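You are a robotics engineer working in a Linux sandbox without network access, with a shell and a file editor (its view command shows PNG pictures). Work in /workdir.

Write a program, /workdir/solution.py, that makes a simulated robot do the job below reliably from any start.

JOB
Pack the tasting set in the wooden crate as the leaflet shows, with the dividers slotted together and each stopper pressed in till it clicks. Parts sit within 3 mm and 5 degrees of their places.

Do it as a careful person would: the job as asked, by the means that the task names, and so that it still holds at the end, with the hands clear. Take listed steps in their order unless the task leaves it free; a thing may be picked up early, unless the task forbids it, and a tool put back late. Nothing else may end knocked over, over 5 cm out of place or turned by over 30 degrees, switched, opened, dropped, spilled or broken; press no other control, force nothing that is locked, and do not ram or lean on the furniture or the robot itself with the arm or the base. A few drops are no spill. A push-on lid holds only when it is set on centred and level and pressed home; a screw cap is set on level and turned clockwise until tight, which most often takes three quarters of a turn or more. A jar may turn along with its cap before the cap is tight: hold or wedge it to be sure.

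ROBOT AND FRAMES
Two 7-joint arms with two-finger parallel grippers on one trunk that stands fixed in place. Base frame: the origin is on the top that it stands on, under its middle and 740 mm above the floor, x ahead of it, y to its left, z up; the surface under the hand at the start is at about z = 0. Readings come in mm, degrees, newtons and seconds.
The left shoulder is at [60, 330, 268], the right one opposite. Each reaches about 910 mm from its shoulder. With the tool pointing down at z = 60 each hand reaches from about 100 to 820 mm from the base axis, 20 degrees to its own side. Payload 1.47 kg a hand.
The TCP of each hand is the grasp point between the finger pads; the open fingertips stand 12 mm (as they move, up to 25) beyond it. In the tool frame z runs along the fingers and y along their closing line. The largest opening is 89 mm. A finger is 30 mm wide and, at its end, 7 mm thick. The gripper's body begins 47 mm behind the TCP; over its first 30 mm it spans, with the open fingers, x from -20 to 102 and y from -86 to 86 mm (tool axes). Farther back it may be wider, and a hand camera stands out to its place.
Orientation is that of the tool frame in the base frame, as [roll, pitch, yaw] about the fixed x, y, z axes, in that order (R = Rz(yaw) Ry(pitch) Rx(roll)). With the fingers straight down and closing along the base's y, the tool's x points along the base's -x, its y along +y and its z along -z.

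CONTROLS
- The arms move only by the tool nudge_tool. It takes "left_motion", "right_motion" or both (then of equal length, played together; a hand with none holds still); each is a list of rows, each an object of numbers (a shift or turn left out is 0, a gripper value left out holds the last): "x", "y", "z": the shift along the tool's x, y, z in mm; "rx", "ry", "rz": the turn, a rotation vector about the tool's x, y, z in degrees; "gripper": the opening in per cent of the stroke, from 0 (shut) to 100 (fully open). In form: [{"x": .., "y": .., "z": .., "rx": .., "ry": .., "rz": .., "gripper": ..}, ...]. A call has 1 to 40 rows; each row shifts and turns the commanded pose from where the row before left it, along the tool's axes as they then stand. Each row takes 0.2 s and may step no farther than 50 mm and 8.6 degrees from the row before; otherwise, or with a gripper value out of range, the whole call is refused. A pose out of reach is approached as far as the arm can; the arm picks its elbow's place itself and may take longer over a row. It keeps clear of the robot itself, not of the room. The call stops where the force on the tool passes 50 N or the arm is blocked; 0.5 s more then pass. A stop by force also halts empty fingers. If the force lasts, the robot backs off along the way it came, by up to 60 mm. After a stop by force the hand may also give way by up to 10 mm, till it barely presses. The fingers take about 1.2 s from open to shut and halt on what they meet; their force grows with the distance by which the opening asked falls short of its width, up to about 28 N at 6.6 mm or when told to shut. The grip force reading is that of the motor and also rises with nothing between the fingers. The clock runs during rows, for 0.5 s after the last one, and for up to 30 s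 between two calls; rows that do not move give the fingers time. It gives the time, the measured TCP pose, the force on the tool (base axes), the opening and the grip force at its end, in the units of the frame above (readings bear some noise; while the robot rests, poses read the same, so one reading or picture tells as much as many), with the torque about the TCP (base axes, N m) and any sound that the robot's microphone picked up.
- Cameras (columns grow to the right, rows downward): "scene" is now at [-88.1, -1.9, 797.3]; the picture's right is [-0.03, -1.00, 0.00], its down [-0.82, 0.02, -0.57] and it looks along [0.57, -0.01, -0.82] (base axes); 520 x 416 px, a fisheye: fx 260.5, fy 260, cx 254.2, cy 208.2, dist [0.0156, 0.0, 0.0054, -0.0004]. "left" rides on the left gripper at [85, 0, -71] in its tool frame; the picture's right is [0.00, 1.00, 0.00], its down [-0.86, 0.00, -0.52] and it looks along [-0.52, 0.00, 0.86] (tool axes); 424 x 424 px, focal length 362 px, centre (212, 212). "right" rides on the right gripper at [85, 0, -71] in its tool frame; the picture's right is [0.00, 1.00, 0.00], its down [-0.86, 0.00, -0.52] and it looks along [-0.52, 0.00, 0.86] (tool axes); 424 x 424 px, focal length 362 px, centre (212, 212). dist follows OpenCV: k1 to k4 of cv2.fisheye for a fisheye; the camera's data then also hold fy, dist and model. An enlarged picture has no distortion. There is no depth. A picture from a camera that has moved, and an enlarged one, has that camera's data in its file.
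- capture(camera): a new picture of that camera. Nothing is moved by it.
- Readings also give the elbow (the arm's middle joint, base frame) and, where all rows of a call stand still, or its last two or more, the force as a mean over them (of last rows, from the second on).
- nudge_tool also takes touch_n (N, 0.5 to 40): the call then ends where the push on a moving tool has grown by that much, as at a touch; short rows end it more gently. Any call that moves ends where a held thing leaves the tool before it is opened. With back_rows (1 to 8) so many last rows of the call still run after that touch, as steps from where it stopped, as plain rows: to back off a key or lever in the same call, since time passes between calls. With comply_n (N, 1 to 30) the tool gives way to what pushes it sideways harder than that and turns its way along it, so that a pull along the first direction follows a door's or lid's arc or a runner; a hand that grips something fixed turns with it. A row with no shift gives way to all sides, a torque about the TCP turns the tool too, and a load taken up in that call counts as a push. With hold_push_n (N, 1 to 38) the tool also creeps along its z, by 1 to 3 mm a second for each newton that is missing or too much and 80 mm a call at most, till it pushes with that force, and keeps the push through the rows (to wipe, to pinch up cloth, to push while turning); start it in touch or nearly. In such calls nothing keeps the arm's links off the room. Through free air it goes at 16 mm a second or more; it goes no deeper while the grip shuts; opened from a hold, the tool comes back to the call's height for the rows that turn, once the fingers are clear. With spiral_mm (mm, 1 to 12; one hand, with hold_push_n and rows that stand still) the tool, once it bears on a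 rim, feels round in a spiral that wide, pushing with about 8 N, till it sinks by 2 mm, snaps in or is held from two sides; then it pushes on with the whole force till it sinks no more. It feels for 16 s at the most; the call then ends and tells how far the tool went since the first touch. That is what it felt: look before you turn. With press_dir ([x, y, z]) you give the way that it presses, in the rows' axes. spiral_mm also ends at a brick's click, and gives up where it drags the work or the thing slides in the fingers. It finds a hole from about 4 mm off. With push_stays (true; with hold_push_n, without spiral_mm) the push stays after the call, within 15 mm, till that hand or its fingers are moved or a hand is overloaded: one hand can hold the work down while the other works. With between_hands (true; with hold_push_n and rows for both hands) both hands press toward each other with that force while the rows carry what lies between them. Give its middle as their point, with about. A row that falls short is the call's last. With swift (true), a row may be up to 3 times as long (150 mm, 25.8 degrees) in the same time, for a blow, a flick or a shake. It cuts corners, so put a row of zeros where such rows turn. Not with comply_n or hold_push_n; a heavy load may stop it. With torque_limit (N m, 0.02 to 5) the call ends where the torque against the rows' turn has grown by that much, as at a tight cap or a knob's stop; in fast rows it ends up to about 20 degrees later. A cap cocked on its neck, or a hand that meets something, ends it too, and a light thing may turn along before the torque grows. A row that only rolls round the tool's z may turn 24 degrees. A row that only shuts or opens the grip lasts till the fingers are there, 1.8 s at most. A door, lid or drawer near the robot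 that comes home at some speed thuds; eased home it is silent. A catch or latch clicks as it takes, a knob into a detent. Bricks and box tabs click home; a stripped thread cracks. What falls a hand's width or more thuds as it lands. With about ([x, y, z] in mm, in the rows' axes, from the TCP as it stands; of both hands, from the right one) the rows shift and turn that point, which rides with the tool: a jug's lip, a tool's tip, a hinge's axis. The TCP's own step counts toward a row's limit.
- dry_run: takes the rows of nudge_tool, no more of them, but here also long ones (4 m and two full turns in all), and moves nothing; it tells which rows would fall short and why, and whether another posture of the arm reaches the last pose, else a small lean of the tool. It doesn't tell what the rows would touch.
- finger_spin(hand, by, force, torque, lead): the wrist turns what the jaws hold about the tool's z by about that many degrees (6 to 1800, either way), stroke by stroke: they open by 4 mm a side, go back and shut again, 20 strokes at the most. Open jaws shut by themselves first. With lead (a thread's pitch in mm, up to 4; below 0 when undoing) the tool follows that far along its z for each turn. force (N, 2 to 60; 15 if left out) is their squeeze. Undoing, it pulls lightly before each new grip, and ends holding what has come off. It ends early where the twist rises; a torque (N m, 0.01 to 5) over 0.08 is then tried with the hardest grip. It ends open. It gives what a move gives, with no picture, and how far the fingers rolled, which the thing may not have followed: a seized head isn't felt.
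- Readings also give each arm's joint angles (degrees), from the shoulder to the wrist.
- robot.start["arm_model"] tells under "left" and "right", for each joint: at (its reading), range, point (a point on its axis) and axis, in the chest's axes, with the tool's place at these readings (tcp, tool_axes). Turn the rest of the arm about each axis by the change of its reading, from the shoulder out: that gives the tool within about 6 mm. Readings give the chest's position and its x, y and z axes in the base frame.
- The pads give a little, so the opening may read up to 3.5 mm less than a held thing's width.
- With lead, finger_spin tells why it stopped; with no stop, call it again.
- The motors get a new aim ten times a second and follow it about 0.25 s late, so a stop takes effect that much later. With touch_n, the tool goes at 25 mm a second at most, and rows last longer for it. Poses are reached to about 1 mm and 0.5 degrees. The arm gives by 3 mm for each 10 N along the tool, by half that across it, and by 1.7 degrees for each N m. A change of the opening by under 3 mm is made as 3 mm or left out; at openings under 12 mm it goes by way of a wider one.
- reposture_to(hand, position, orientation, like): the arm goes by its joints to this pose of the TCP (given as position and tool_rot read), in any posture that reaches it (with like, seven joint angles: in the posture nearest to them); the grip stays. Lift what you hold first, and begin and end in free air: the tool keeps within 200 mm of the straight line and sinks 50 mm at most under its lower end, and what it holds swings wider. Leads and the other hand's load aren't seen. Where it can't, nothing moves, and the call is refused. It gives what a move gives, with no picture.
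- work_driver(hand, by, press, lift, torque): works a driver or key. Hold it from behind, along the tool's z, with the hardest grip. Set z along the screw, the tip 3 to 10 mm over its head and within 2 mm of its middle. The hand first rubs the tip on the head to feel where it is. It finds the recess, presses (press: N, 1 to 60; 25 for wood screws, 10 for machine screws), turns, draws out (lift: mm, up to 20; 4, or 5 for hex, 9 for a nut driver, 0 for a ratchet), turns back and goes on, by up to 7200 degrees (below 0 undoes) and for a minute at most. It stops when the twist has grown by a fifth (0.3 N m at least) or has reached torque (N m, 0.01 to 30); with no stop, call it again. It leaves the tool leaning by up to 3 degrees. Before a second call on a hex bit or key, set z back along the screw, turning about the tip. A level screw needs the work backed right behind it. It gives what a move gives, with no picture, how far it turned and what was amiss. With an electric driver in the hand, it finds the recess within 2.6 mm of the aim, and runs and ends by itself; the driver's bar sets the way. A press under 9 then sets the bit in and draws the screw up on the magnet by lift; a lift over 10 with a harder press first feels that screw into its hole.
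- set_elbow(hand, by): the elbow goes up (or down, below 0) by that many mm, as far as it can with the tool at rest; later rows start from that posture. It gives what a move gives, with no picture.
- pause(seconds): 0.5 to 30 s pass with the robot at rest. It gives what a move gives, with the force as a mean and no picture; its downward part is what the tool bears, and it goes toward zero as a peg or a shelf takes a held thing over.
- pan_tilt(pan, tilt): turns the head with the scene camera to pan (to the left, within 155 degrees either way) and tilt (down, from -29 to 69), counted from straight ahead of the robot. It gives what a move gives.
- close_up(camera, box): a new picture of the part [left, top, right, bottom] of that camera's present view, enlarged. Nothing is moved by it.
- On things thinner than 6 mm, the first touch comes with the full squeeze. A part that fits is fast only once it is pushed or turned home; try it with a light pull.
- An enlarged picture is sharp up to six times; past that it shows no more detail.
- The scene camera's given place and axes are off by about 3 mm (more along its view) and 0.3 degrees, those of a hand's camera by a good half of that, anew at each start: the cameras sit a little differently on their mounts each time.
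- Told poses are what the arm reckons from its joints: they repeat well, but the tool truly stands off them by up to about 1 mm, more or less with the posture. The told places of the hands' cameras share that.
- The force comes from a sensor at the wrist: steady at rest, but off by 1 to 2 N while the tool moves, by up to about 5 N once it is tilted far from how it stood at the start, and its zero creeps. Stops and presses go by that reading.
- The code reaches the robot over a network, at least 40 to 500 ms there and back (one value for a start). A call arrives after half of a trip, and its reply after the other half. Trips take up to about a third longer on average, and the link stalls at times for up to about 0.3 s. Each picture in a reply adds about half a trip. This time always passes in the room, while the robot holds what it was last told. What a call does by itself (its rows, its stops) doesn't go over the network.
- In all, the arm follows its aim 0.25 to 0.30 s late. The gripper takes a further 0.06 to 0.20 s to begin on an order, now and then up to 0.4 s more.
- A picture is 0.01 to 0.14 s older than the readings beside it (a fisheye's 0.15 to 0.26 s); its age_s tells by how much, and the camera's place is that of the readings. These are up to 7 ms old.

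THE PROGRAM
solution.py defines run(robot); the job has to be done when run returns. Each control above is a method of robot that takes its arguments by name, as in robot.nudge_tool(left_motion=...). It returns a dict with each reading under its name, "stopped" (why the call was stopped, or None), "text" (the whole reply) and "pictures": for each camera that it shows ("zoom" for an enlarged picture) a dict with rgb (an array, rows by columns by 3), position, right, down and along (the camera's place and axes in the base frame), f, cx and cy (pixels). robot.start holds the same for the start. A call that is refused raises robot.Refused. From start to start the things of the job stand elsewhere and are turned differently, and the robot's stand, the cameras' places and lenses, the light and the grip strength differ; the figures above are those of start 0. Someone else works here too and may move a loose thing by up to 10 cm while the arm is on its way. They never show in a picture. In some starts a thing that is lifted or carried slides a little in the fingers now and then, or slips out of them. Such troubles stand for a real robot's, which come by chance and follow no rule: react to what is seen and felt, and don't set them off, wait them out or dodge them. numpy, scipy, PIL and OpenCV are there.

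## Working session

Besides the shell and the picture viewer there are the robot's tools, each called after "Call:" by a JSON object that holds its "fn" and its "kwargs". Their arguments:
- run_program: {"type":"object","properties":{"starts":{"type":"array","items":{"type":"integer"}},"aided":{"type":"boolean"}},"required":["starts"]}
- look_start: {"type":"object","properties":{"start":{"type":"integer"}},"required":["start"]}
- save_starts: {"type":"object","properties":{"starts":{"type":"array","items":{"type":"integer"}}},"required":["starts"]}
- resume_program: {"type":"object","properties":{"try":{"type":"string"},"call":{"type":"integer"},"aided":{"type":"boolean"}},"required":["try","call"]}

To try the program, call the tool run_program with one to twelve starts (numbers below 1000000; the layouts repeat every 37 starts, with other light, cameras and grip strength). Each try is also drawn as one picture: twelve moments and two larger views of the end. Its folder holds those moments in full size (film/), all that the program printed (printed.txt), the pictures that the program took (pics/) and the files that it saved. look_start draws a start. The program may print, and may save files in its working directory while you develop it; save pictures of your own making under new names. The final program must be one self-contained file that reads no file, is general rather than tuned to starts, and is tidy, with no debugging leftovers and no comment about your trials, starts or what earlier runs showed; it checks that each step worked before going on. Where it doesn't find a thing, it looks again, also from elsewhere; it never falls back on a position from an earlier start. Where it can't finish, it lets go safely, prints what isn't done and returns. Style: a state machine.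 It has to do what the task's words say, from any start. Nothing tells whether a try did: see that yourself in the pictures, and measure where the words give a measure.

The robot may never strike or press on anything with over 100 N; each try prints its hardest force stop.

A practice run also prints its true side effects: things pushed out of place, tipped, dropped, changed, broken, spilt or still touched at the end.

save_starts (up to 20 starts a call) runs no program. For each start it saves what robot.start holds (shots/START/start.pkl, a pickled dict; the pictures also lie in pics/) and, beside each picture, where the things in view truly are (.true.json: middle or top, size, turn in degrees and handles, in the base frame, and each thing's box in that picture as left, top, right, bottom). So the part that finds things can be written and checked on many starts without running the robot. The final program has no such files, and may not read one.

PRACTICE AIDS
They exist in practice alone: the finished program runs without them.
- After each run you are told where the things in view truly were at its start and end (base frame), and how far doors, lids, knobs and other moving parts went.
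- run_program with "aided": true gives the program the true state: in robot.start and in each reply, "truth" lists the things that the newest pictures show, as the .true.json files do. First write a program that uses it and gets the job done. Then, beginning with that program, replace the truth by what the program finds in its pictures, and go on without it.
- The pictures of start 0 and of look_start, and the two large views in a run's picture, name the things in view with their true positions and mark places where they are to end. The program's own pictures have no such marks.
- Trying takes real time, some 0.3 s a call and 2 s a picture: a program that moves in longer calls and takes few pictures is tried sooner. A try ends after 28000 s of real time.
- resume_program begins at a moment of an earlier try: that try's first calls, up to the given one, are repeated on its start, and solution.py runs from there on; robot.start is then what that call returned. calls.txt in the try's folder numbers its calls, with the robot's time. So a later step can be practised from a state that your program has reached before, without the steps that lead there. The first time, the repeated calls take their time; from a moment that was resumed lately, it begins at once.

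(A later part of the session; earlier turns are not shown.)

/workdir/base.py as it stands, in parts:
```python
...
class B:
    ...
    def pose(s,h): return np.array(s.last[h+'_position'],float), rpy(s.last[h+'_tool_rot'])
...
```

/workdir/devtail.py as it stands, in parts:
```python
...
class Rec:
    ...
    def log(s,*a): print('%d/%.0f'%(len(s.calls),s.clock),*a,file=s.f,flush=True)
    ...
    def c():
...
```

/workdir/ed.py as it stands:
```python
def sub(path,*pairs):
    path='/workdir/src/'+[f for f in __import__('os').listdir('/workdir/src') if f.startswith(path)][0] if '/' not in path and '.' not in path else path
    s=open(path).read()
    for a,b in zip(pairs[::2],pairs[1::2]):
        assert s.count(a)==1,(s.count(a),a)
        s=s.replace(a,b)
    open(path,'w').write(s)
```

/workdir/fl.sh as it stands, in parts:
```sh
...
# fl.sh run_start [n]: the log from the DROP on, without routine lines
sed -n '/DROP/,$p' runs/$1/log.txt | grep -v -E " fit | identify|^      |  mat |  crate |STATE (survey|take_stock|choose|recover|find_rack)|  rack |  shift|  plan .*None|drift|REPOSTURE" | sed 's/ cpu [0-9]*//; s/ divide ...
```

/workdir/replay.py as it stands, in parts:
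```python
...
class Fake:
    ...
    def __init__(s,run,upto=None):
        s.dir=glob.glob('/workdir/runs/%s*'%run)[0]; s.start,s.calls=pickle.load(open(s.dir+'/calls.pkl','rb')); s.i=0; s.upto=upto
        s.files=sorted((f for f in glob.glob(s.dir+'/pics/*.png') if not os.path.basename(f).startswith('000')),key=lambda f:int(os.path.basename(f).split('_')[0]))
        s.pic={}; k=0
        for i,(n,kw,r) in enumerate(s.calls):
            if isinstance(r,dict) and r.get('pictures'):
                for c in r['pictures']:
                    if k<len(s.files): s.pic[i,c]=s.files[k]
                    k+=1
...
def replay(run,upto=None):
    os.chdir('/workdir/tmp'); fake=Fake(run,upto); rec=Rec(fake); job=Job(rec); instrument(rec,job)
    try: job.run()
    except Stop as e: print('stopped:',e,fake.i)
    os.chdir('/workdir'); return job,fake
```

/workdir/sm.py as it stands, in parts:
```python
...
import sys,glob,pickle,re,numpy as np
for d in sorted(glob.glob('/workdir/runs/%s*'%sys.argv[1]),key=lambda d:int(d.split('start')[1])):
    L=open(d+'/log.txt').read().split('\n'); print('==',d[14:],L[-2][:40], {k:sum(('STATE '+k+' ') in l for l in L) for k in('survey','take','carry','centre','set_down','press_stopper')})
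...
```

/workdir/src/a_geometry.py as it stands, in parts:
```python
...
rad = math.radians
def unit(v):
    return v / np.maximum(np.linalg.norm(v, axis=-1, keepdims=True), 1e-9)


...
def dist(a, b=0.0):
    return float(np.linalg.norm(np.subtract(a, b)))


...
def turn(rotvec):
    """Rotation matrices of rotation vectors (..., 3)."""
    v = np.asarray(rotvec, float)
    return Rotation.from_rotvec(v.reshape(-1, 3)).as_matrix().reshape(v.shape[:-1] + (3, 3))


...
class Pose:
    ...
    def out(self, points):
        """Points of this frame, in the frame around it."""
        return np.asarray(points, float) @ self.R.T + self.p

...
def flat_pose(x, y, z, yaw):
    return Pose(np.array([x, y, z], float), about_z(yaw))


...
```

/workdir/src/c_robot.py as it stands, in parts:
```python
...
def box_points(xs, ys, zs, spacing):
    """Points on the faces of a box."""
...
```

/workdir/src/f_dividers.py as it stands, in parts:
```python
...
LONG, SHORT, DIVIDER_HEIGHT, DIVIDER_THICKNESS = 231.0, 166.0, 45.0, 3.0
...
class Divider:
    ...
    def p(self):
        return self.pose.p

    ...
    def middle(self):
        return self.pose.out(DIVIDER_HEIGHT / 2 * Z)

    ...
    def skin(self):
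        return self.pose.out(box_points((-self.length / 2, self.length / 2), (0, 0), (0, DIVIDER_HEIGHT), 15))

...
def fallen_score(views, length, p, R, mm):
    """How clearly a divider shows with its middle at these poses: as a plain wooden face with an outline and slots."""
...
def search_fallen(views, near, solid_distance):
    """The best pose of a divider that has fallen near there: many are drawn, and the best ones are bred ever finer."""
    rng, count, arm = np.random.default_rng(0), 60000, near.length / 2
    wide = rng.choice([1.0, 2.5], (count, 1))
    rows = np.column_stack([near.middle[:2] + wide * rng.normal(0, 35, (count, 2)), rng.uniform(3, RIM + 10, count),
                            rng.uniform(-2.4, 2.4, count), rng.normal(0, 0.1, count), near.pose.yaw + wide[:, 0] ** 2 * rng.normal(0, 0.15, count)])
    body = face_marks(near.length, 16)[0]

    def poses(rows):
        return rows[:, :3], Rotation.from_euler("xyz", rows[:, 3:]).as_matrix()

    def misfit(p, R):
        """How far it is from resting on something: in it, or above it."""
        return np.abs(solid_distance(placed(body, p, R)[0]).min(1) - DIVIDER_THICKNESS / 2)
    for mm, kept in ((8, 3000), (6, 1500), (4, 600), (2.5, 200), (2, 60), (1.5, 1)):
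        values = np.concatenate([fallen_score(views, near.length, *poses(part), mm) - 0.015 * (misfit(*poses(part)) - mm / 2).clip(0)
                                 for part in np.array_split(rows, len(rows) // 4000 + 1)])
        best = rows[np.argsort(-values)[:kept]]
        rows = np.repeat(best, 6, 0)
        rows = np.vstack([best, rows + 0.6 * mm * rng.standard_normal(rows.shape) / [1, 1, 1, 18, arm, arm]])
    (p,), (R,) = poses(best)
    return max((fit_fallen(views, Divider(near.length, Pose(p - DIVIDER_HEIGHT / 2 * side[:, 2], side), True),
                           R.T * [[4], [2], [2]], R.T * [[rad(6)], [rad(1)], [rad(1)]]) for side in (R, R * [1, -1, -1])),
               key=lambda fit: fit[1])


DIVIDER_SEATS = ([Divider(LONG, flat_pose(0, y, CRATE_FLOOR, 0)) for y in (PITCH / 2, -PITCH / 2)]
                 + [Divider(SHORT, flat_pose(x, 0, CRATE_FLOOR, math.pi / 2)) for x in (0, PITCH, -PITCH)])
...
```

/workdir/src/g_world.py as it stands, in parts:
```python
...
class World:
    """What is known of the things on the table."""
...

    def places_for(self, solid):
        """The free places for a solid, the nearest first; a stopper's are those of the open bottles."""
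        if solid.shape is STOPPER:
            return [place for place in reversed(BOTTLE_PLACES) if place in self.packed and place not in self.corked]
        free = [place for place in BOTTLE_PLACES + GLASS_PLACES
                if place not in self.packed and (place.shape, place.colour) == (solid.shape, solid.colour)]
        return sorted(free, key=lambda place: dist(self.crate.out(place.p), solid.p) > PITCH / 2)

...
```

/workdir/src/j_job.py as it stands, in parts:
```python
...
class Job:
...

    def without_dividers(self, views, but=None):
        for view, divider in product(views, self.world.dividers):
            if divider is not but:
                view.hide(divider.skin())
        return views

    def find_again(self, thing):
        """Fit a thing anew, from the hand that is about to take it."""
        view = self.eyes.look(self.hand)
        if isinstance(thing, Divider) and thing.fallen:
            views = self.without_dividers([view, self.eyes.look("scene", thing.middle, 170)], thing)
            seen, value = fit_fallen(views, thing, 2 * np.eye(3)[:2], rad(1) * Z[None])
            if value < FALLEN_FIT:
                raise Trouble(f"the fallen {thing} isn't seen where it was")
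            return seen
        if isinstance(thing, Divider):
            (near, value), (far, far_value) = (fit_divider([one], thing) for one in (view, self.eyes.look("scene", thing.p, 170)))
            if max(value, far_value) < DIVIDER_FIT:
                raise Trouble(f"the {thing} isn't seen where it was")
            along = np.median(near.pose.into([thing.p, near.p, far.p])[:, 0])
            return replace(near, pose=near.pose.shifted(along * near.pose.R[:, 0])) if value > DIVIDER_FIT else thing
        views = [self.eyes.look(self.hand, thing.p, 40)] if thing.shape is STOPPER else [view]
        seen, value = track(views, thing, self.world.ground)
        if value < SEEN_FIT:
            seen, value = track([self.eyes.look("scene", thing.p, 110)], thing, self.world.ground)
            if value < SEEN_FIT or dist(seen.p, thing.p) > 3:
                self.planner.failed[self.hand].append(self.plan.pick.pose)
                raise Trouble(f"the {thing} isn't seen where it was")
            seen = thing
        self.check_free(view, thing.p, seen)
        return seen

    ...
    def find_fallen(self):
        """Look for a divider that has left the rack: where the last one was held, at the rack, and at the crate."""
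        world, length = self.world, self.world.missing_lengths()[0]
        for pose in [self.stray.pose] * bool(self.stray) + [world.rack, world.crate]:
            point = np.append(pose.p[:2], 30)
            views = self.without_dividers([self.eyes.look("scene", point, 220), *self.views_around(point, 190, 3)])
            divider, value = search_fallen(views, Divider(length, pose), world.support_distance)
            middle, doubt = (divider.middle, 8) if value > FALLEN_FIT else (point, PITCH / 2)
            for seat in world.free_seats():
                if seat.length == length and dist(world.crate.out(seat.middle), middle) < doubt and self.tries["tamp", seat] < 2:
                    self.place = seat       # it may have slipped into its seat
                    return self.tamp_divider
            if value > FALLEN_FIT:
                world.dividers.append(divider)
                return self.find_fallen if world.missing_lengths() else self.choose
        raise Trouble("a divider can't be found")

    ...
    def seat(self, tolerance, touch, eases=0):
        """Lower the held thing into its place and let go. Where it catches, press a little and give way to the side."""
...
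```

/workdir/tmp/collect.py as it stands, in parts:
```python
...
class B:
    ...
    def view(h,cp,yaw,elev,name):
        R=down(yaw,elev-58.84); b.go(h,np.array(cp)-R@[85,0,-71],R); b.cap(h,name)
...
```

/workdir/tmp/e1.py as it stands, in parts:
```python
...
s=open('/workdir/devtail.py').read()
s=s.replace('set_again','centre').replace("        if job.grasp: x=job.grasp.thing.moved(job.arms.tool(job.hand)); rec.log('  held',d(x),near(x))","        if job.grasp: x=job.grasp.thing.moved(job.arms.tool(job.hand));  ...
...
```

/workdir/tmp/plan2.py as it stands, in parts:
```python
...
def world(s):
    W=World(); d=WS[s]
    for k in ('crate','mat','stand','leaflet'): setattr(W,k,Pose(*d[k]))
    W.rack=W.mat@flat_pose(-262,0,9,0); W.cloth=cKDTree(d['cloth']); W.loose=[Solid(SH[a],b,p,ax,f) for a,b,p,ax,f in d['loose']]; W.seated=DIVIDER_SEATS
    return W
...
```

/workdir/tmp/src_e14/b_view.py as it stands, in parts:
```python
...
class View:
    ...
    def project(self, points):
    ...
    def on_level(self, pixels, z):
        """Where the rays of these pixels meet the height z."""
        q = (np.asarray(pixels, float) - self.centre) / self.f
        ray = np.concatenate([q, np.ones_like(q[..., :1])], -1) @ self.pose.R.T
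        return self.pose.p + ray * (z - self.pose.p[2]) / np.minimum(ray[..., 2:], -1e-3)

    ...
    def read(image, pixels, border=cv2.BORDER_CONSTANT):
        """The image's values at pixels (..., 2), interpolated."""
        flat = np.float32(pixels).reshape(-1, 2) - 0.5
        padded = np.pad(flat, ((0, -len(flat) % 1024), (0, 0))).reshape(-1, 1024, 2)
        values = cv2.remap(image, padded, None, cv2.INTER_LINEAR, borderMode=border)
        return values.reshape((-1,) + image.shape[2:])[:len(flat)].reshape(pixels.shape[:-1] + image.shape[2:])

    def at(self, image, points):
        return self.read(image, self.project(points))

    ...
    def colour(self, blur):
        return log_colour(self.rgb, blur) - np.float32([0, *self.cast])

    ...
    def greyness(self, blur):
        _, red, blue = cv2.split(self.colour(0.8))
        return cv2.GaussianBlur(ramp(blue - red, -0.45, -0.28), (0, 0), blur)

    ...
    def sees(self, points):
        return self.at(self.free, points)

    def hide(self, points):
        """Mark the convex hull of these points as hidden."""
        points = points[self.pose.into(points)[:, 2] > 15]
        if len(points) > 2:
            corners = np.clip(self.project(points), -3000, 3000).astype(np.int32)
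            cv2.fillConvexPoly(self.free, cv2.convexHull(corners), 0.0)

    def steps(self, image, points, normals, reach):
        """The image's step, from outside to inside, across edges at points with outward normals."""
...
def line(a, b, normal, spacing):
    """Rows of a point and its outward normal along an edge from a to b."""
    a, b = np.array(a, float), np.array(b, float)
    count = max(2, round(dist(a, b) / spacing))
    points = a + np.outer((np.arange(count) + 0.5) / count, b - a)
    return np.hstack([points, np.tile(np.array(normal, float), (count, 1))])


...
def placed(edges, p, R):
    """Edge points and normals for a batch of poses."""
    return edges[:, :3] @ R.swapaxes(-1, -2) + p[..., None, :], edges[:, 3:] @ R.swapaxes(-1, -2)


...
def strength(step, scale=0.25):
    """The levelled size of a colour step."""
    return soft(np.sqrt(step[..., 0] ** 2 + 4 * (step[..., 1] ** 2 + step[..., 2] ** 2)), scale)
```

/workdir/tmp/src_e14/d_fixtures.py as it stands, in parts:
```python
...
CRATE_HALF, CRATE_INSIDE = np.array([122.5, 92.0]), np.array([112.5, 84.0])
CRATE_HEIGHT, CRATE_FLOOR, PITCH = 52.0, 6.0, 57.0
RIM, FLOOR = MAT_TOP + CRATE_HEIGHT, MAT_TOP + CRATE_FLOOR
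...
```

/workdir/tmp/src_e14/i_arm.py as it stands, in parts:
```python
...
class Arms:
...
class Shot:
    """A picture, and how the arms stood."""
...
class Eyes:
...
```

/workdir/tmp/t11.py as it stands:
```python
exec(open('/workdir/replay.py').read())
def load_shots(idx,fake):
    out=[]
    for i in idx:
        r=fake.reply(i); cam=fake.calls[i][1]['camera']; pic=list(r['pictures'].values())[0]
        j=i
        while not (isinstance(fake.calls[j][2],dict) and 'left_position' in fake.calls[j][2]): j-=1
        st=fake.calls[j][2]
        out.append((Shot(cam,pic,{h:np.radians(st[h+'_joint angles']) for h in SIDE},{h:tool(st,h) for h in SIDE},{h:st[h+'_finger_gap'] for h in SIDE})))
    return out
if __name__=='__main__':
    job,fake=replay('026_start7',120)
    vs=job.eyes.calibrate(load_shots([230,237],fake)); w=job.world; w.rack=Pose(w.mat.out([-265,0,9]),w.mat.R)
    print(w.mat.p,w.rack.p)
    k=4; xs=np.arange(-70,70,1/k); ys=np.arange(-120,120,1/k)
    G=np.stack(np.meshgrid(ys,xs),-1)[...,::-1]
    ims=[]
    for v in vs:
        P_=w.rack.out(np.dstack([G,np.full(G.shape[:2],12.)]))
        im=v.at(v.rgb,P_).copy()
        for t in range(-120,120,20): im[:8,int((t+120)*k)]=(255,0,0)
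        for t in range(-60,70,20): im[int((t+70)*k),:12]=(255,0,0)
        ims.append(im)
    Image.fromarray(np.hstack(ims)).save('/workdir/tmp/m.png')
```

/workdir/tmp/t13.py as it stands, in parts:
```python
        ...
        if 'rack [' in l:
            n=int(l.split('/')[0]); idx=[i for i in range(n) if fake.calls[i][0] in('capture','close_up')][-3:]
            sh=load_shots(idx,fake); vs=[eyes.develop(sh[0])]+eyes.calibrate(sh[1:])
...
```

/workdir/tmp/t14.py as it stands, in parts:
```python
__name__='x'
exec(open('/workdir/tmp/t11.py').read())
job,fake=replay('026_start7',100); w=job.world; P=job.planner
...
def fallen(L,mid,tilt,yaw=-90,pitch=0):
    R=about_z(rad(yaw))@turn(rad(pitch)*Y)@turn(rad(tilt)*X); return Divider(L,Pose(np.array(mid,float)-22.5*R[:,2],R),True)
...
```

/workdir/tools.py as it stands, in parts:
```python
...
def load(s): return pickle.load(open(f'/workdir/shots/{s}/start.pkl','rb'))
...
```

```bash
cd /workdir && cat > tmp/t15.py <<'EOF'
"collect the find_fallen cases of runs into tmp/fallen.pkl"
__name__='x'
exec(open('/workdir/tmp/t11.py').read())
import re
def vec(s): return np.array([float(x) for x in s.replace(',',' ').split()])
cases=[]
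for d in sorted(sum((glob.glob('/workdir/runs/%s*'%r) for r in sys.argv[1:]),[])):
    L=open(d+'/log.txt').read().split('\n'); name=os.path.basename(d); fake=Fake(name+'/..'+'/'+name)
    class R: start=fake.start; Refused=Exception
    eyes=Eyes(R,Arms(R)); seated=0
    job,_=replay(name+'/../'+name,140); eyes=job.eyes; mat=job.world.mat; rack=job.world.rack
    first=None
    for l in L:
        if not re.match(r'\d+/',l): continue
        n=int(l.split('/')[0])
        if 'rack [' in l: rackidx=[i for i in range(n) if fake.calls[i][0] in('capture','close_up')][-3:]
        if 'STATE find_fallen' in l: first=n
        if '  fallen ' in l:
            idx=[i for i in range(first,n) if fake.calls[i][0] in('capture','close_up')]; first=n
            T={}
            for i in rackidx+idx:
                for t in fake.calls[i][2].get('truth',[]): T[(t['name'],t.get('id',tuple(np.round(t['centre'])//6)))]=t
            T=[t for t in T.values() if 'divider' in t['name'] or 'crate' in t['name']]
            cases.append(dict(name='%s@%d'%(name[4:],n),shots=load_shots(idx,fake),rackshots=load_shots(rackidx,fake),casts=eyes.casts,mounts=eyes.mounts,corr=eyes.correction,mat=mat,rack=rack,stand=job.world.stand,truth=T,length=LONG if 'fallen long' in l else SHORT))
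            print(cases[-1]['name'],len(idx),rack.p[:2],[(t['name'][0],t['centre'],t.get('tilt')) for t in T if t.get('tilt',0)>5 or 'crate' in t['name']])
def plain(o):
    if isinstance(o,Pose): return ('P',o.p,o.R)
    if isinstance(o,Shot): return ('S',o.camera,o.picture,o.joints,plain(o.tools),o.gaps)
    if isinstance(o,dict): return {k:plain(v) for k,v in o.items()}
    if isinstance(o,list): return [plain(v) for v in o]
    return o
pickle.dump(plain(cases),open('/workdir/tmp/fallen.pkl','wb')); print(T[1])
EOF
python3 tmp/t15.py 028 2>&1 | grep -v stopped | cut -c1-200; cat src/b_view.py | sed -n 1,146p
```

```text
start1@217 5 [365.4 290.6] [('w', [365.0, 30.0, 35.0], 0)]
start1@255 2 [365.4 290.6] [('w', [365.0, 30.0, 35.0], 0)]
start1@565 5 [365.4 290.6] [('w', [365.0, 30.0, 35.0], 0), ('l', [404.0, 183.0, 72.0], 28)]
Traceback (most recent call last):
  File "/workdir/tmp/t15.py", line 16, in <module>
    if 'rack [' in l: rackidx=[i for i in range(n) if fake.calls[i][0] in('capture','close_up')][-3:]
                                                      ~~~~~~~~~~^^^
IndexError: list index out of range

# ---------------------------------------------------------------- pictures

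WOOD_HUE = np.array([0.22, -0.38])      # log(R/G) and log(B/G) of the table top in white light
COLOURS = ("orange", "green", "blue")   # the crate's rows, from the front
# How brightness and hue change wherever such a colour lies over any background.
TINTS = {"orange": (-0.15, 1.0, 0.0), "green": (-0.15, -0.9, -0.3), "blue": (-0.15, -0.5, 0.7), "brown": (-0.5, 0.6, 0.3)}


def ramp(value, low, high):
    return np.clip((value - low) / (high - low), 0, 1)


def log_colour(rgb, blur):
    """Channels: brightness, log(R/G), log(B/G)."""
    L = np.log(cv2.GaussianBlur(rgb.astype(np.float32), (0, 0), blur) + 6)
    return np.dstack([L.mean(2), L[..., 0] - L[..., 1], L[..., 2] - L[..., 1]])


def colour_cast(rgb):
    """How far the table's colour in a picture is from its colour in white light."""
    hue = log_colour(rgb, 2.0)[..., 1:].reshape(-1, 2)
    centre = WOOD_HUE
    for reach in (0.22, 0.15, 0.1, 0.1):
        near = np.linalg.norm(hue - centre, axis=1) < reach
        if near.sum() > 500:
            centre = np.median(hue[near], axis=0)
    return centre - WOOD_HUE


class View:
    """A picture with its camera; maps of it are worked out when they are needed, and kept for a while."""

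    def __init__(self, picture, cast=(0.0, 0.0)):
        self.rgb, self.cast = picture["rgb"], np.float32(cast)
        self.pose = Pose(np.array(picture["position"], float),
                         np.column_stack([picture["right"], picture["down"], picture["along"]]))
        self.f, self.centre = picture["f"], np.array([picture["cx"], picture["cy"]], float)
        self.fisheye = picture["dist"] if picture.get("model") == "fisheye" else None
        self.free = np.ones(self.rgb.shape[:2], np.float32)    # 0 where the robot hides the view

    def project(self, points):
        q = self.pose.into(points)
        if self.fisheye is None:
            return self.centre + self.f * q[..., :2] / np.maximum(q[..., 2:], 1.0)
        r = np.linalg.norm(q[..., :2], axis=-1, keepdims=True)
        angle = np.arctan2(r, q[..., 2:])
        angle = angle * (1 + sum(k * angle ** (2 * i + 2) for i, k in enumerate(self.fisheye)))
        return self.centre + self.f * angle * q[..., :2] / np.maximum(r, 1e-9)

    def on_level(self, pixels, z):
        """Where the rays of these pixels meet the height z."""
        q = (np.asarray(pixels, float) - self.centre) / self.f
        ray = np.concatenate([q, np.ones_like(q[..., :1])], -1) @ self.pose.R.T
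        return self.pose.p + ray * (z - self.pose.p[2]) / np.minimum(ray[..., 2:], -1e-3)

    def pixel_size(self, point):
        return max(self.pose.into(point)[2], 1.0) / self.f

    @staticmethod
    def read(image, pixels, border=cv2.BORDER_CONSTANT):
        """The image's values at pixels (..., 2), interpolated."""
        flat = np.float32(pixels).reshape(-1, 2) - 0.5
        padded = np.pad(flat, ((0, -len(flat) % 1024), (0, 0))).reshape(-1, 1024, 2)
        values = cv2.remap(image, padded, None, cv2.INTER_LINEAR, borderMode=border)
        return values.reshape((-1,) + image.shape[2:])[:len(flat)].reshape(pixels.shape[:-1] + image.shape[2:])

    def at(self, image, points):
        return self.read(image, self.project(points))

    @lru_cache(32)
    def colour(self, blur):
        return log_colour(self.rgb, blur) - np.float32([0, *self.cast])

    @lru_cache(20)
    def greyness(self, blur):
        _, red, blue = cv2.split(self.colour(0.8))
        return cv2.GaussianBlur(ramp(blue - red, -0.45, -0.28), (0, 0), blur)

    @lru_cache(64)
    def mask(self, name):
        """How much each pixel (0 to 1) looks like that material."""
        light, red, blue = cv2.split(self.colour(0.8))
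        if name == "blue":
            return ramp(blue - 0.6 * red, 0.17, 0.37) * ramp(blue, 0.1, 0.2) * ramp(light, 3.0, 3.3)
        if name == "green":
            return ramp(np.minimum(-red - 0.6 * blue - 0.1, -2 * red + 0.05), 0.08, 0.3) * ramp(-blue, -0.05, 0.1)
        if name == "orange":
            return ramp(np.maximum(red + blue, red - 0.48), -0.08, 0.0) * ramp(red, 0.1, 0.2) * ramp(-blue, 0.05, 0.15)
        if name == "brown":
            around = cv2.resize(cv2.medianBlur(np.uint8(40 * light[::4, ::4]), 25), light.shape[::-1]) / np.float32(40)
            return (ramp(red + blue + 0.3 * np.clip(around - light - 0.2, 0, 0.7), -0.06, 0.01)
                    * ramp(red, 0.06, 0.13) * ramp(-red, -0.6, -0.5) * ramp(-blue, -0.05, 0.03))
        if name == "cork":
            speckle = cv2.GaussianBlur(np.abs(log_colour(self.rgb, 0.5) - log_colour(self.rgb, 1.6))[..., 0], (0, 0), 1.5)
            return ramp(speckle - np.median(speckle), 0.005, 0.06)
        return ramp(-blue, 0.6, 0.75) * ramp(-red, -0.36, -0.28) * ramp(red, -0.02, 0.06)    # yellow

    def sees(self, points):
        return self.at(self.free, points)

    def hide(self, points):
        """Mark the convex hull of these points as hidden."""
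        points = points[self.pose.into(points)[:, 2] > 15]
        if len(points) > 2:
            corners = np.clip(self.project(points), -3000, 3000).astype(np.int32)
            cv2.fillConvexPoly(self.free, cv2.convexHull(corners), 0.0)

    def steps(self, image, points, normals, reach):
        """The image's step, from outside to inside, across edges at points with outward normals."""
        here = self.project(points)
        across = reach * unit(self.project(points + 0.5 * normals) - here)
        step = (self.read(image, here - across, cv2.BORDER_REPLICATE)
                - self.read(image, here + across, cv2.BORDER_REPLICATE))
        seen = self.read(self.free, here)
        return step * (seen[..., None] if image.ndim == 3 else seen)


def line(a, b, normal, spacing):
    """Rows of a point and its outward normal along an edge from a to b."""
    a, b = np.array(a, float), np.array(b, float)
    count = max(2, round(dist(a, b) / spacing))
    points = a + np.outer((np.arange(count) + 0.5) / count, b - a)
    return np.hstack([points, np.tile(np.array(normal, float), (count, 1))])


def mirrored(edges, axis):
    flip = np.ones(6)
    flip[[axis, axis + 3]] = -1
    return np.vstack([edges, edges * flip])


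def placed(edges, p, R):
    """Edge points and normals for a batch of poses."""
    return edges[:, :3] @ R.swapaxes(-1, -2) + p[..., None, :], edges[:, 3:] @ R.swapaxes(-1, -2)


def soft(step, scale):
    """A step, levelled off so that a few strong edges don't outweigh the rest."""
    return step / (np.abs(step) + scale)


def strength(step, scale=0.25):
    """The levelled size of a colour step."""
    return soft(np.sqrt(step[..., 0] ** 2 + 4 * (step[..., 1] ** 2 + step[..., 2] ** 2)), scale)
```

```bash
cd /workdir && sed -i "s|s.dir=glob.glob('/workdir/runs/%s\*'%run)\[0\]|s.dir='/workdir/runs/'+run if os.path.isdir('/workdir/runs/'+run) else glob.glob('/workdir/runs/%s*'%run)[0]|" replay.py && sed -i "s|name+'/..'+'/'+name|name|; s|name+'/../'+name|name|" tmp/t15.py && python3 tmp/t15.py 028 2>&1 | grep -v stopped | cut -c1-150
cat > tmp/t16.py <<'EOF'
__name__='x'
exec(open('/workdir/tmp/t11.py').read())
def unplain(o):
    if isinstance(o,tuple) and o[0]=='P': return Pose(*o[1:])
    if isinstance(o,tuple) and o[0]=='S': return Shot(o[1],o[2],o[3],unplain(o[4]),o[5])
    if isinstance(o,dict): return {k:unplain(v) for k,v in o.items()}
    if isinstance(o,list): return [unplain(v) for v in o]
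    return o
CASES={c['name']:c for c in unplain(pickle.load(open('/workdir/tmp/fallen.pkl','rb')))}
def develop(c,key='shots'):
    e=Eyes.__new__(Eyes); e.casts,e.mounts,e.correction=c['casts'],c['mounts'],c['corr']; return [e.develop(s) for s in c[key]]
def world(c):
    w=World(); w.mat,w.rack,w.stand=c['mat'],c['rack'],c['stand']
    t=[t for t in c['truth'] if 'crate' in t['name']][-1]; w.crate=flat_pose(*t['centre'][:2],9,rad(t['turn'] if 'turn' in t else t['yaw']))
    w.seated=[s for s in DIVIDER_SEATS if any(dist(w.crate.out(s.middle),t['centre'])<5 for t in c['truth'] if t['name']==str(s))]
    return w
EOF
python3 - <<'EOF'
exec(open('/workdir/tmp/t16.py').read())
rows=[]
for n,k in (('start19@405','shots'),('start17@198','shots'),('start15@209','rackshots')):
    vs=develop(CASES[n],k); rows.append(np.hstack([cv2.resize(v.rgb,(380,380),interpolation=cv2.INTER_AREA) for v in (vs*2)[:4]]))
Image.fromarray(np.vstack(rows)).save('/workdir/tmp/m.png')
EOF
```

```text
start1@217 4 [365.9 290.6] [('w', [365.0, 30.0, 35.0], 0), ('l', [426.0, 299.0, 31.0], 70)]
start1@255 4 [365.9 290.6] [('w', [412.0, 12.0, 35.0], 0), ('l', [403.0, 298.0, 32.0], 7), ('l', [426.0, 334.0, 30.0], 73)]
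start1@565 4 [365.9 290.6] [('w', [409.0, 13.0, 35.0], 0), ('l', [403.0, 298.0, 32.0], 7), ('l', [337.0, 22.0, 61.0], 12)]
start1@632 4 [365.9 290.6] [('w', [408.0, 13.0, 35.0], 0), ('l', [336.0, 22.0, 61.0], 12)]
start1@724 4 [365.9 290.6] [('w', [408.0, 13.0, 35.0], 0), ('l', [335.0, 22.0, 57.0], 41)]
start1@828 4 [365.9 290.6] [('w', [408.0, 13.0, 35.0], 0), ('l', [335.0, 22.0, 57.0], 41)]
start15@209 4 [364.7 291.2] [('w', [365.0, 30.0, 35.0], 0), ('l', [400.0, 172.0, 70.0], 58), ('s', [363.0, 290.0, 32.0], 6)]
start15@226 4 [364.7 291.2] [('w', [365.0, 30.0, 35.0], 0), ('l', [400.0, 172.0, 70.0], 58), ('s', [363.0, 290.0, 32.0], 6)]
start17@198 4 [365.4 290.6] [('w', [365.0, 30.0, 35.0], 0)]
start17@464 4 [365.4 290.6] [('w', [365.0, 30.0, 35.0], 0), ('l', [412.0, 181.0, 73.0], 29)]
start17@481 4 [365.4 290.6] [('w', [365.0, 30.0, 35.0], 0), ('l', [412.0, 181.0, 73.0], 29)]
start17@570 4 [365.4 290.6] [('w', [365.0, 30.0, 35.0], 0), ('l', [404.0, 183.0, 72.0], 28)]
start17@588 4 [365.4 290.6] [('w', [365.0, 30.0, 35.0], 0), ('l', [404.0, 183.0, 72.0], 28)]
start19@333 4 [364.8 290.1] [('w', [365.0, 30.0, 35.0], 0), ('s', [337.0, 147.0, 63.0], 90)]
start19@405 4 [364.8 290.1] [('w', [365.0, 30.0, 35.0], 0), ('s', [337.0, 147.0, 63.0], 90)]
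start19@484 4 [364.8 290.1] [('w', [365.0, 30.0, 35.0], 0), ('s', [337.0, 147.0, 63.0], 90)]
start19@573 4 [364.8 290.1] [('w', [366.0, 51.0, 35.0], 0), ('s', [333.0, 166.0, 63.0], 90)]
start19@685 4 [364.8 290.1] [('w', [366.0, 51.0, 35.0], 0), ('s', [333.0, 166.0, 63.0], 90)]
start6@302 4 [313.7 389.8] [('w', [315.0, 130.0, 35.0], 0), ('l', [353.0, 399.0, 33.0], 8), ('l', [376.0, 399.0, 30.0], 72)]
start6@344 4 [313.7 389.8] [('w', [315.0, 130.0, 35.0], 0), ('l', [353.0, 402.0, 32.0], 7), ('l', [376.0, 434.0, 30.0], 73)]
start7@269 4 [365.2 390.1] [('w', [365.0, 130.0, 35.0], 0), ('l', [383.0, 398.0, 37.0], 56)]
start8@319 4 [366.3 339.1] [('w', [365.0, 80.0, 35.0], 0), ('s', [308.0, 340.0, 39.0], 50)]
start8@396 4 [366.3 339.1] [('w', [365.0, 80.0, 35.0], 0), ('s', [308.0, 340.0, 38.0], 51)]
start8@483 4 [366.3 339.1] [('w', [365.0, 80.0, 35.0], 0), ('s', [304.0, 340.0, 30.0], 72), ('s', [327.0, 340.0, 32.0], 7)]
start8@570 4 [366.3 339.1] [('w', [365.0, 80.0, 35.0], 0), ('s', [304.0, 340.0, 30.0], 72), ('s', [327.0, 340.0, 32.0], 7)]
start8@659 4 [366.3 339.1] [('w', [365.0, 80.0, 35.0], 0), ('s', [304.0, 340.0, 30.0], 72), ('s', [327.0, 340.0, 32.0], 7)]
{'name': 'long divider', 'centre': [394.0, 79.0, 38.0], 'size': [231.0, 3.0, 45.0], 'yaw': -90.0, 'tilt': 0, 'foot_top_z': [15.0, 60.0]}
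```

View /workdir/tmp/m.png

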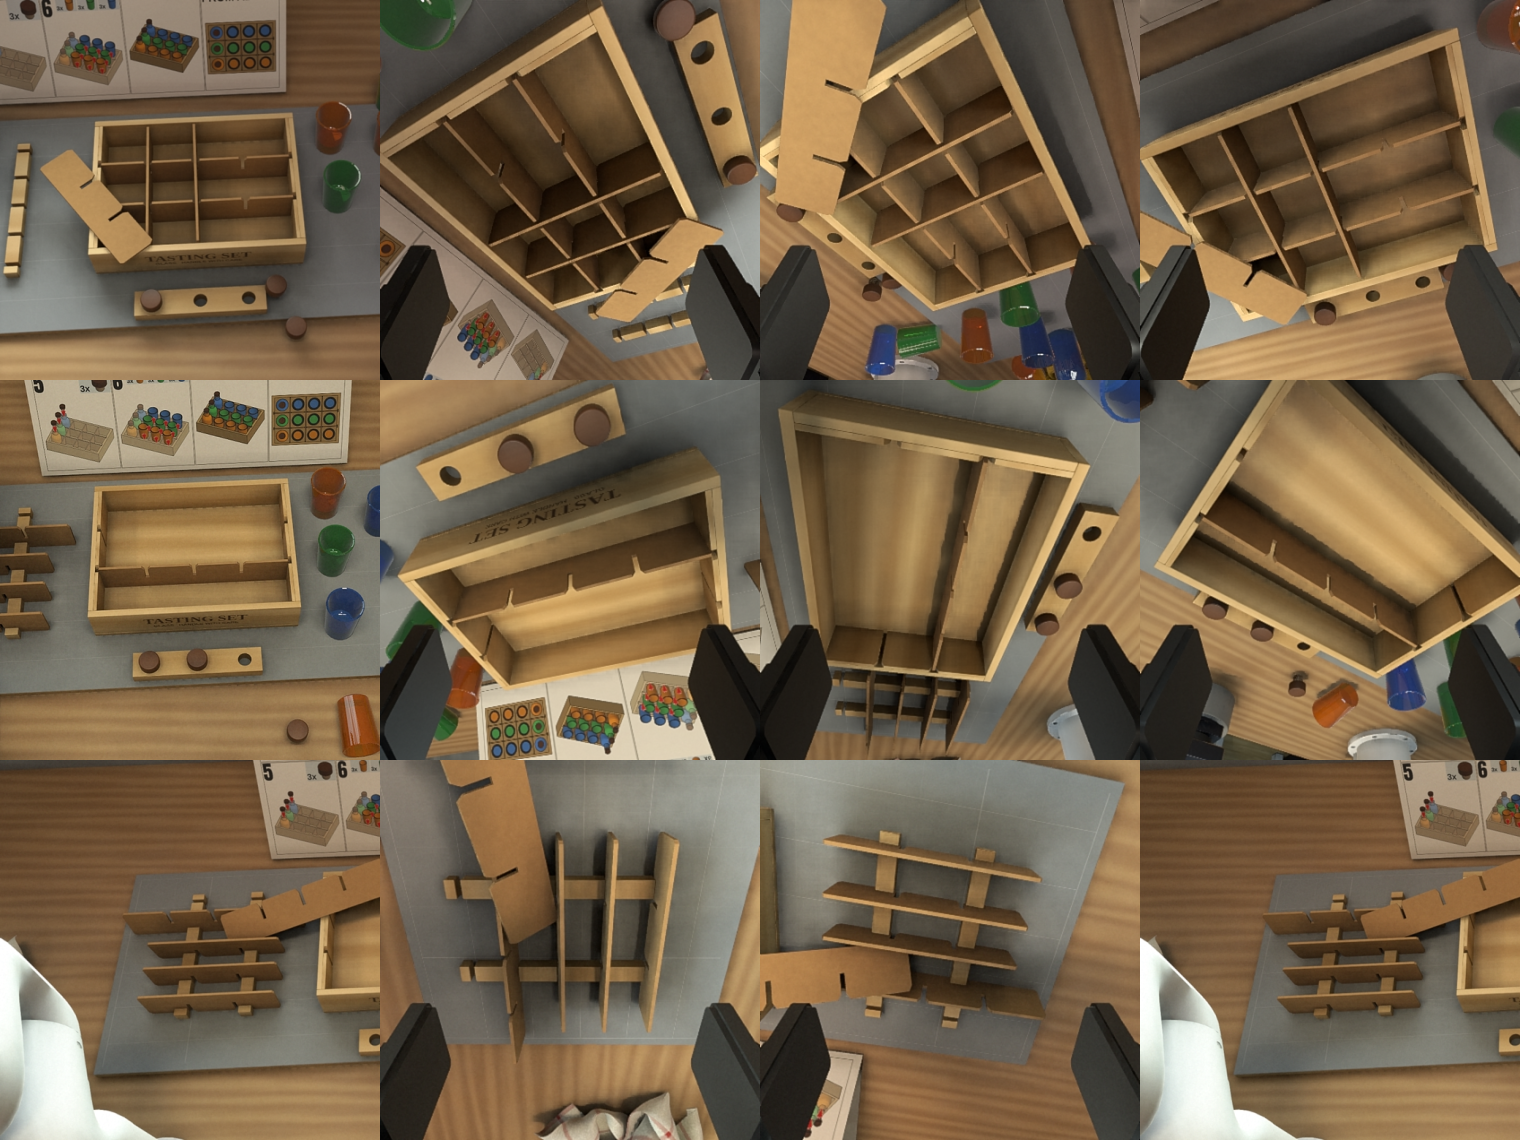

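```bash
cd /workdir && python3 - <<'EOF'
exec(open('/workdir/tmp/t16.py').read())
def fallen(L,mid,tilt,along):
    x=unit(np.array(along,float)); y=unit(np.cross(Z,x)); R0=np.column_stack([x,y,np.cross(x,y)]); return [Divider(L,Pose(np.array(mid,float)-22.5*R[:,2],R),True) for R in (R0@turn(rad(s*tilt)*X) for s in (1,-1))]
for n,mid,t,al in (('start19@333',(337,147,63),90,(-.79,-.61,0)),('start7@269',(384,398,38),58,(0,-1,0)),('start15@209',(399,173,71),58,(-.14,.95,-.29)),('start6@302',(376,398,31),70,(0,1,0)),('start8@319',(308,340,39),50,(0,1,0)),('start17@464',(412,181,73),26,(0,-.93,.37)),('start1@217',(426,299,31),70,(0,1,0))):
    c=CASES[n]; vs=develop(c); w=world(c)
    d=max(fallen(c['length'],mid,t,al),key=lambda d:fallen_score(vs,d.length,d.middle[None],d.pose.R[None],2)[0])
    pts=Pose(d.middle,d.pose.R).out([(x,0,z) for x in (-70,-42,-15,15,42,70) for z in (-14,0,14)])
    rim=w.crate.out([(x,y,52) for x in (-117,117) for y in (-60,0,60)]); fl=w.crate.out([(x,0,6) for x in (-90,-30,30,90)])
    def st(v,p):
        a=v.at(v.colour(1.6),p)[v.sees(p)>.5]
        return '%.1f %.2f %.2f (%.2f)'%(*np.median(a,0),np.abs(a[:,0]-np.median(a[:,0])).mean()) if len(a) else '-'
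    print(n,'\n  face',[st(v,pts) for v in vs],'\n  rim ',[st(v,rim) for v in vs[:2]],'floor',[st(v,fl) for v in vs[:2]],'table',st(vs[0],np.array([[540.,y,0] for y in range(100,400,20)])))
EOF
```

```text
start19@333 
  face ['4.9 0.22 -0.47 (0.02)', '5.0 0.22 -0.45 (0.03)', '4.9 0.23 -0.46 (0.02)', '5.0 0.23 -0.46 (0.03)'] 
  rim  ['4.9 0.18 -0.40 (0.04)', '5.0 0.22 -0.44 (0.08)'] floor ['4.5 0.24 -0.44 (0.02)', '4.2 0.36 -0.60 (0.29)'] table 4.6 0.11 -0.17 (0.14)
start7@269 
  face ['4.5 0.20 -0.38 (0.07)', '4.8 0.19 -0.37 (0.07)', '4.7 0.21 -0.40 (0.04)', '4.8 0.21 -0.41 (0.02)'] 
  rim  ['5.0 0.16 -0.38 (0.04)', '5.3 0.13 -0.34 (0.00)'] floor ['4.5 0.28 -0.47 (0.00)', '4.5 0.12 -0.35 (0.00)'] table 4.8 0.09 -0.19 (0.08)
start15@209 
  face ['4.8 0.30 -0.49 (0.07)', '4.7 0.26 -0.47 (0.08)', '4.7 0.24 -0.43 (0.06)', '4.8 0.26 -0.47 (0.05)'] 
  rim  ['5.1 0.16 -0.38 (0.14)', '5.0 0.10 -0.33 (0.11)'] floor ['4.9 0.23 -0.47 (0.05)', '4.9 0.20 -0.46 (0.09)'] table 4.9 0.11 -0.18 (0.20)
start6@302 
  face ['4.8 0.25 -0.46 (0.01)', '5.0 0.25 -0.47 (0.02)', '4.9 0.25 -0.48 (0.03)', '5.0 0.25 -0.47 (0.02)'] 
  rim  ['5.2 0.15 -0.36 (0.03)', '5.4 0.12 -0.36 (0.00)'] floor ['4.9 0.19 -0.41 (0.00)', '4.7 0.23 -0.50 (0.00)'] table 4.5 0.18 -0.30 (0.09)
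start8@319 
  face ['4.6 0.29 -0.48 (0.03)', '4.7 0.30 -0.47 (0.04)', '4.7 0.31 -0.47 (0.02)', '4.6 0.30 -0.47 (0.04)'] 
  rim  ['5.2 0.15 -0.35 (0.01)', '5.3 0.15 -0.33 (0.04)'] floor ['4.7 0.25 -0.43 (0.00)', '-'] table 4.8 0.20 -0.34 (0.08)
start17@464 
  face ['4.5 0.29 -0.48 (0.10)', '4.4 0.25 -0.45 (0.12)', '4.0 0.27 -0.48 (0.15)', '4.6 0.24 -0.45 (0.16)'] 
  rim  ['5.0 0.20 -0.44 (0.15)', '4.9 0.17 -0.42 (0.14)'] floor ['4.8 0.25 -0.47 (0.05)', '4.7 0.24 -0.46 (0.00)'] table 5.0 0.07 -0.14 (0.27)
start1@217 
  face ['4.1 0.30 -0.49 (0.22)', '4.3 0.27 -0.48 (0.09)', '4.4 0.27 -0.48 (0.08)', '4.5 0.27 -0.48 (0.07)'] 
  rim  ['5.0 0.18 -0.39 (0.02)', '-'] floor ['4.7 0.23 -0.46 (0.00)', '-'] table 4.9 0.07 -0.14 (0.20)
```

```bash
cd /workdir && cat > tmp/e19.py <<'EOF'
import sys; sys.path.insert(0,'/workdir')
from ed import sub
sub('f','''    """Around a divider's middle: its outline, the sides of its slots, and lines on its face that cross no edge."""''',
'''    """Around a divider's middle: its outline, the sides of its slots, and points all over its face."""''',
'''            np.vstack([line((12 - a, 0, -6 * up), (a - 12, 0, -6 * up), normal, spacing) for normal in (X, Z)]))
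''','''            np.array([(x, 0, z * up) for x in np.linspace(10 - a, a - 10, round(length / spacing / 1.5)) for z in (-15, -5, 14)
                      if z < 0 or np.abs(x - np.array(slots)).min() > 9]))
''',
'''        for edges, weight in [(outline, 1.0), (face, -0.8)] + [(slots, 0.4)] * (mm < 3):
            total = total + weight * strength(view.steps(view.colour(blur), *placed(edges, p, R), reach)).mean(1)
        total = total - 0.5 * view.at(view.greyness(blur) * view.free, placed(face, p, R)[0]).mean(1)
''','''        for edges, weight in [(outline, 1.0)] + [(slots, 0.6)] * (mm < 3):
            total = total + weight * strength(view.steps(view.colour(blur), *placed(edges, p, R), reach)).mean(1)
        pixels = view.project(face @ R.swapaxes(-1, -2) + p[:, None])
        colour, grey, seen = (view.read(image, pixels) for image in (view.colour(min(blur, 1.6)), view.greyness(blur), view.free))
        plain = (colour * seen[..., None]).sum(1, keepdims=True) / seen.sum(1).clip(1e-6)[:, None, None]
        total = total - ((0.9 * strength(colour - plain) + 0.5 * grey) * seen).mean(1)
''','for view in views]), 0.3)','for view in views]), 0.6)',
'''    def skin(self):
        return self.pose.out(box_points((-self.length / 2, self.length / 2), (0, 0), (0, DIVIDER_HEIGHT), 15))
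''','''    def skin(self, margin=0.0):
        half = self.length / 2 + margin
        return self.pose.out(box_points((-half, half), (-margin, margin), (-margin, DIVIDER_HEIGHT + margin), 15))
''')
EOF
python3 tmp/e19.py; cat > tmp/t17.py <<'EOF'
exec(open('/workdir/tmp/t16.py').read())
from multiprocessing import Pool
def racked(c,w):
    return [Divider(t['size'][0],flat_pose(*t['centre'][:2],9,rad(t['yaw']))) for t in c['truth'] if 'divider' in t['name'] and t['tilt']<10 and t['centre'][2]<35]
def one(n):
    c=CASES[n]; w=world(c); w.dividers=racked(c,w); T=[t for t in c['truth'] if 'divider' in t['name'] and t['tilt']>10]; out=n
    for neg in (0,1):
        vs=develop(c)
        for v in vs:
            for d in w.dividers: v.hide(d.skin(MARGIN))
        if neg:
            if T:
                for v in vs: v.hide(hull)
            near=vs[1].on_level(vs[1].centre,30)
        elif not T: continue
        else: near=np.array(T[0]['centre'])+[20,-25,0]
        t0=time.time(); d,q=search_fallen(vs,Divider(c['length'],flat_pose(*near[:2],9,-math.pi/2 if not neg or c['length']==LONG or near[1]>250 else 0)),w.support_distance)
        if not neg:
            out+=' err %.1f tilt %.0f/%d q%.2f sees %.2f %.0fs'%(dist(d.middle,T[0]['centre']),np.degrees(np.arccos(d.pose.R[2,2])),T[0]['tilt'],q,np.mean([v.sees(d.skin()) for v in vs]),time.time()-t0)
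            hull=d.skin(5) if dist(d.middle,T[0]['centre'])<10 else Divider(c['length'],flat_pose(*T[0]['centre'][:2],T[0]['centre'][2]-22,rad(T[0]['yaw']))).skin(25)
        else: out+='   NEG %s q%.2f'%(d.middle.round(),q)
    return out
MARGIN=float(sys.argv[1]) if len(sys.argv)>1 else 0
names=[n for n in CASES if n not in ('start1@632','start1@828','start15@226','start17@481','start17@588','start19@685','start8@570','start8@659','start19@573')]
with Pool(4) as p: print('\n'.join(p.map(one,names,1)))
EOF
nproc; OMP_NUM_THREADS=1 python3 tmp/t17.py 0
```

```text
2Traceback (most recent call last):
  File "/workdir/tmp/t17.py", line 25, in <module>
    with Pool(4) as p: print('\n'.join(p.map(one,names,1)))
                                       ~~~~~^^^^^^^^^^^^^
    return self._map_async(func, iterable, mapstar, chunksize).get()
           ~~~~~~~~~~~~~~~~~~~~~~~~~~~~~~~~~~~~~~~~~~~~~~~~~~~~~~~^^
    raise self._value
    put(task)
    ~~~^^^^^^
    self._send_bytes(_ForkingPickler.dumps(obj))
                     ~~~~~~~~~~~~~~~~~~~~~^^^^^
    cls(buf, protocol).dump(obj)
    ~~~~~~~~~~~~~~~~~~~~~~~^^^^^
_pickle.PicklingError: Can't pickle <function one at 0x7f1cc9faac00>: import of module 'x' failed
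```

```bash
cd /workdir && sed -i "s/^from multiprocessing import Pool/from multiprocessing import Pool\n__name__='__main__'/; s/Pool(4)/Pool(2)/" tmp/t17.py && time OMP_NUM_THREADS=1 python3 tmp/t17.py 0
```

```text
start1@217 err 11.9 tilt 90/70 q0.77 sees 0.54 6s   NEG [448. 268.  52.] q0.23
start1@255 err 3.6 tilt 70/73 q0.67 sees 0.75 6s   NEG [407. 358.  34.] q0.22
start1@565 err 1.4 tilt 13/12 q0.51 sees 0.99 6s   NEG [346.   8.  67.] q0.33
start1@724 err 51.5 tilt 0/41 q0.62 sees 1.00 6s   NEG [375.  12.  44.] q0.26
start15@209 err 1.8 tilt 57/58 q0.70 sees 0.74 6s   NEG [396. 159.  70.] q0.15
start17@198   NEG [337.  30.  37.] q0.49
start17@464 err 195.7 tilt 117/29 q0.25 sees 0.44 5s   NEG [427. 227.  47.] q0.17
start17@570 err 141.4 tilt 110/28 q0.20 sees 0.47 5s   NEG [357. 263.  51.] q0.18
start19@333 err 0.6 tilt 90/90 q1.01 sees 0.99 4s   NEG [365. 112.  60.] q0.84
start19@405 err 0.7 tilt 89/90 q0.88 sees 0.89 4s   NEG [366.  51.  60.] q0.52
start19@484 err 98.5 tilt 116/90 q0.43 sees 1.00 4s   NEG [384.   3.  56.] q0.39
start6@302 err 2.0 tilt 69/72 q0.89 sees 0.72 5s   NEG [365. 411.  31.] q0.22
start6@344 err 2.3 tilt 66/73 q0.85 sees 0.66 6s   NEG [349. 402.  43.] q0.37
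start7@269 err 1.9 tilt 54/56 q0.66 sees 0.82 5s   NEG [369. 413.  28.] q0.20
start8@319 err 3.3 tilt 52/50 q1.07 sees 0.79 4s   NEG [356. 342.  35.] q0.50
start8@396 err 4.6 tilt 57/51 q0.55 sees 0.30 4s   NEG [366. 157.  62.] q0.54
start8@483 err 4.9 tilt 64/72 q0.46 sees 0.27 4s   NEG [366. 156.  61.] q0.52
real	1m28.766s
user	2m45.966s
sys	0m4.699s
```

```bash
cd /workdir && cat > tmp/e20.py <<'EOF'
import sys; sys.path.insert(0,'/workdir')
from ed import sub
sub('f','rng.normal(0, 0.1, count), near.pose.yaw + wide[:, 0] ** 2 * rng.normal(0, 0.15, count)])',
 'wide * rng.normal(0, 0.1, count),\n                            near.pose.yaw + wide ** 2 * rng.normal(0, 0.15, count)])',
 'wide = rng.choice([1.0, 2.5], (count, 1))','wide = rng.choice([1.0, 2.5], count)','wide * rng.normal(0, 35, (count, 2))','wide[:, None] * rng.normal(0, 30, (count, 2))',
 'rng.uniform(3, RIM + 10, count)','rng.uniform(3, RIM + 15, count)','60000','100000')
sub('g','''    def places_for(self''','''    def hide_known_edges(self, views, but=None):
        """Hide in views what might pass for part of a fallen divider: other dividers, and the crate's rim and grid."""
        (a, b), (c, d) = CRATE_INSIDE - 2, CRATE_HALF + 2
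        rim = [box_points(xs, ys, (CRATE_HEIGHT, CRATE_HEIGHT), 300) for side in (1, -1)
               for xs, ys in (((side * a, side * c), (-d, d)), ((-c, c), (side * b, side * d)))]
        grid = [skin[skin[:, 2] > CRATE_HEIGHT - 5] for skin in (seat.skin(3.0) for seat in self.seated)]
        hulls = [*map(self.crate.out, rim + grid)] + [other.skin(4.0 * other.fallen) for other in self.dividers if other is not but]
        for view, hull in product(views, hulls):
            view.hide(hull)
        return views

    def places_for(self''')
sub('j','''    def without_dividers(self, views, but=None):
        for view, divider in product(views, self.world.dividers):
            if divider is not but:
                view.hide(divider.skin())
        return views

''','','views = self.without_dividers([view, self','views = self.world.hide_known_edges([view, self','views = self.without_dividers([self','views = world.hide_known_edges([self')
s=open('/workdir/tmp/t17.py').read()
s=s.replace("""        for v in vs:
            for d in w.dividers: v.hide(d.skin(MARGIN))
""","        w.hide_known_edges(vs)\n").replace("'start1@632',","'start1@632','start1@724',")
open('/workdir/tmp/t17.py','w').write(s)
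EOF
python3 tmp/e20.py; time OMP_NUM_THREADS=1 python3 tmp/t17.py 0
```

```text
start1@217 err 2.4 tilt 69/70 q0.77 sees 0.70 8s   NEG [399. 289.  45.] q0.26
start1@255 err 2.3 tilt 71/73 q0.71 sees 0.72 8s   NEG [410. 363.  23.] q0.22
start1@565 err 0.7 tilt 13/12 q0.57 sees 0.77 9s   NEG [329.   7.  33.] q0.51
start15@209 err 1.9 tilt 58/58 q0.80 sees 0.66 8s   NEG [437.  40.  66.] q0.20
start17@198   NEG [312.  22.  16.] q0.37
start17@464 err 148.4 tilt 22/29 q0.16 sees 0.37 7s   NEG [325. 259.  64.] q0.17
start17@570 err 148.6 tilt 96/28 q0.23 sees 0.39 7s   NEG [326. 257.  61.] q0.16
start19@333 err 1.0 tilt 90/90 q1.16 sees 0.75 6s   NEG [378.  71.  70.] q0.17
start19@405 err 0.8 tilt 90/90 q1.08 sees 0.66 5s   NEG [379.  45.  69.] q0.30
start19@484 err 0.8 tilt 90/90 q1.10 sees 0.66 5s   NEG [379.  46.  68.] q0.27
start6@302 err 2.0 tilt 69/72 q0.88 sees 0.72 7s   NEG [366. 411.  28.] q0.22
start6@344 err 2.4 tilt 66/73 q0.85 sees 0.66 7s   NEG [352. 405.  50.] q0.29
start7@269 err 1.9 tilt 54/56 q0.66 sees 0.82 6s   NEG [369. 413.  28.] q0.19
start8@319 err 4.4 tilt 50/50 q1.03 sees 0.82 5s   NEG [356. 343.  36.] q0.59
start8@396 err 3.7 tilt 58/51 q0.55 sees 0.30 5s   NEG [378. 154.  68.] q0.31
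start8@483 err 3.9 tilt 68/72 q0.46 sees 0.27 5s   NEG [378. 154.  68.] q0.30
real	1m45.837s
user	3m21.351s
sys	0m5.984s
```

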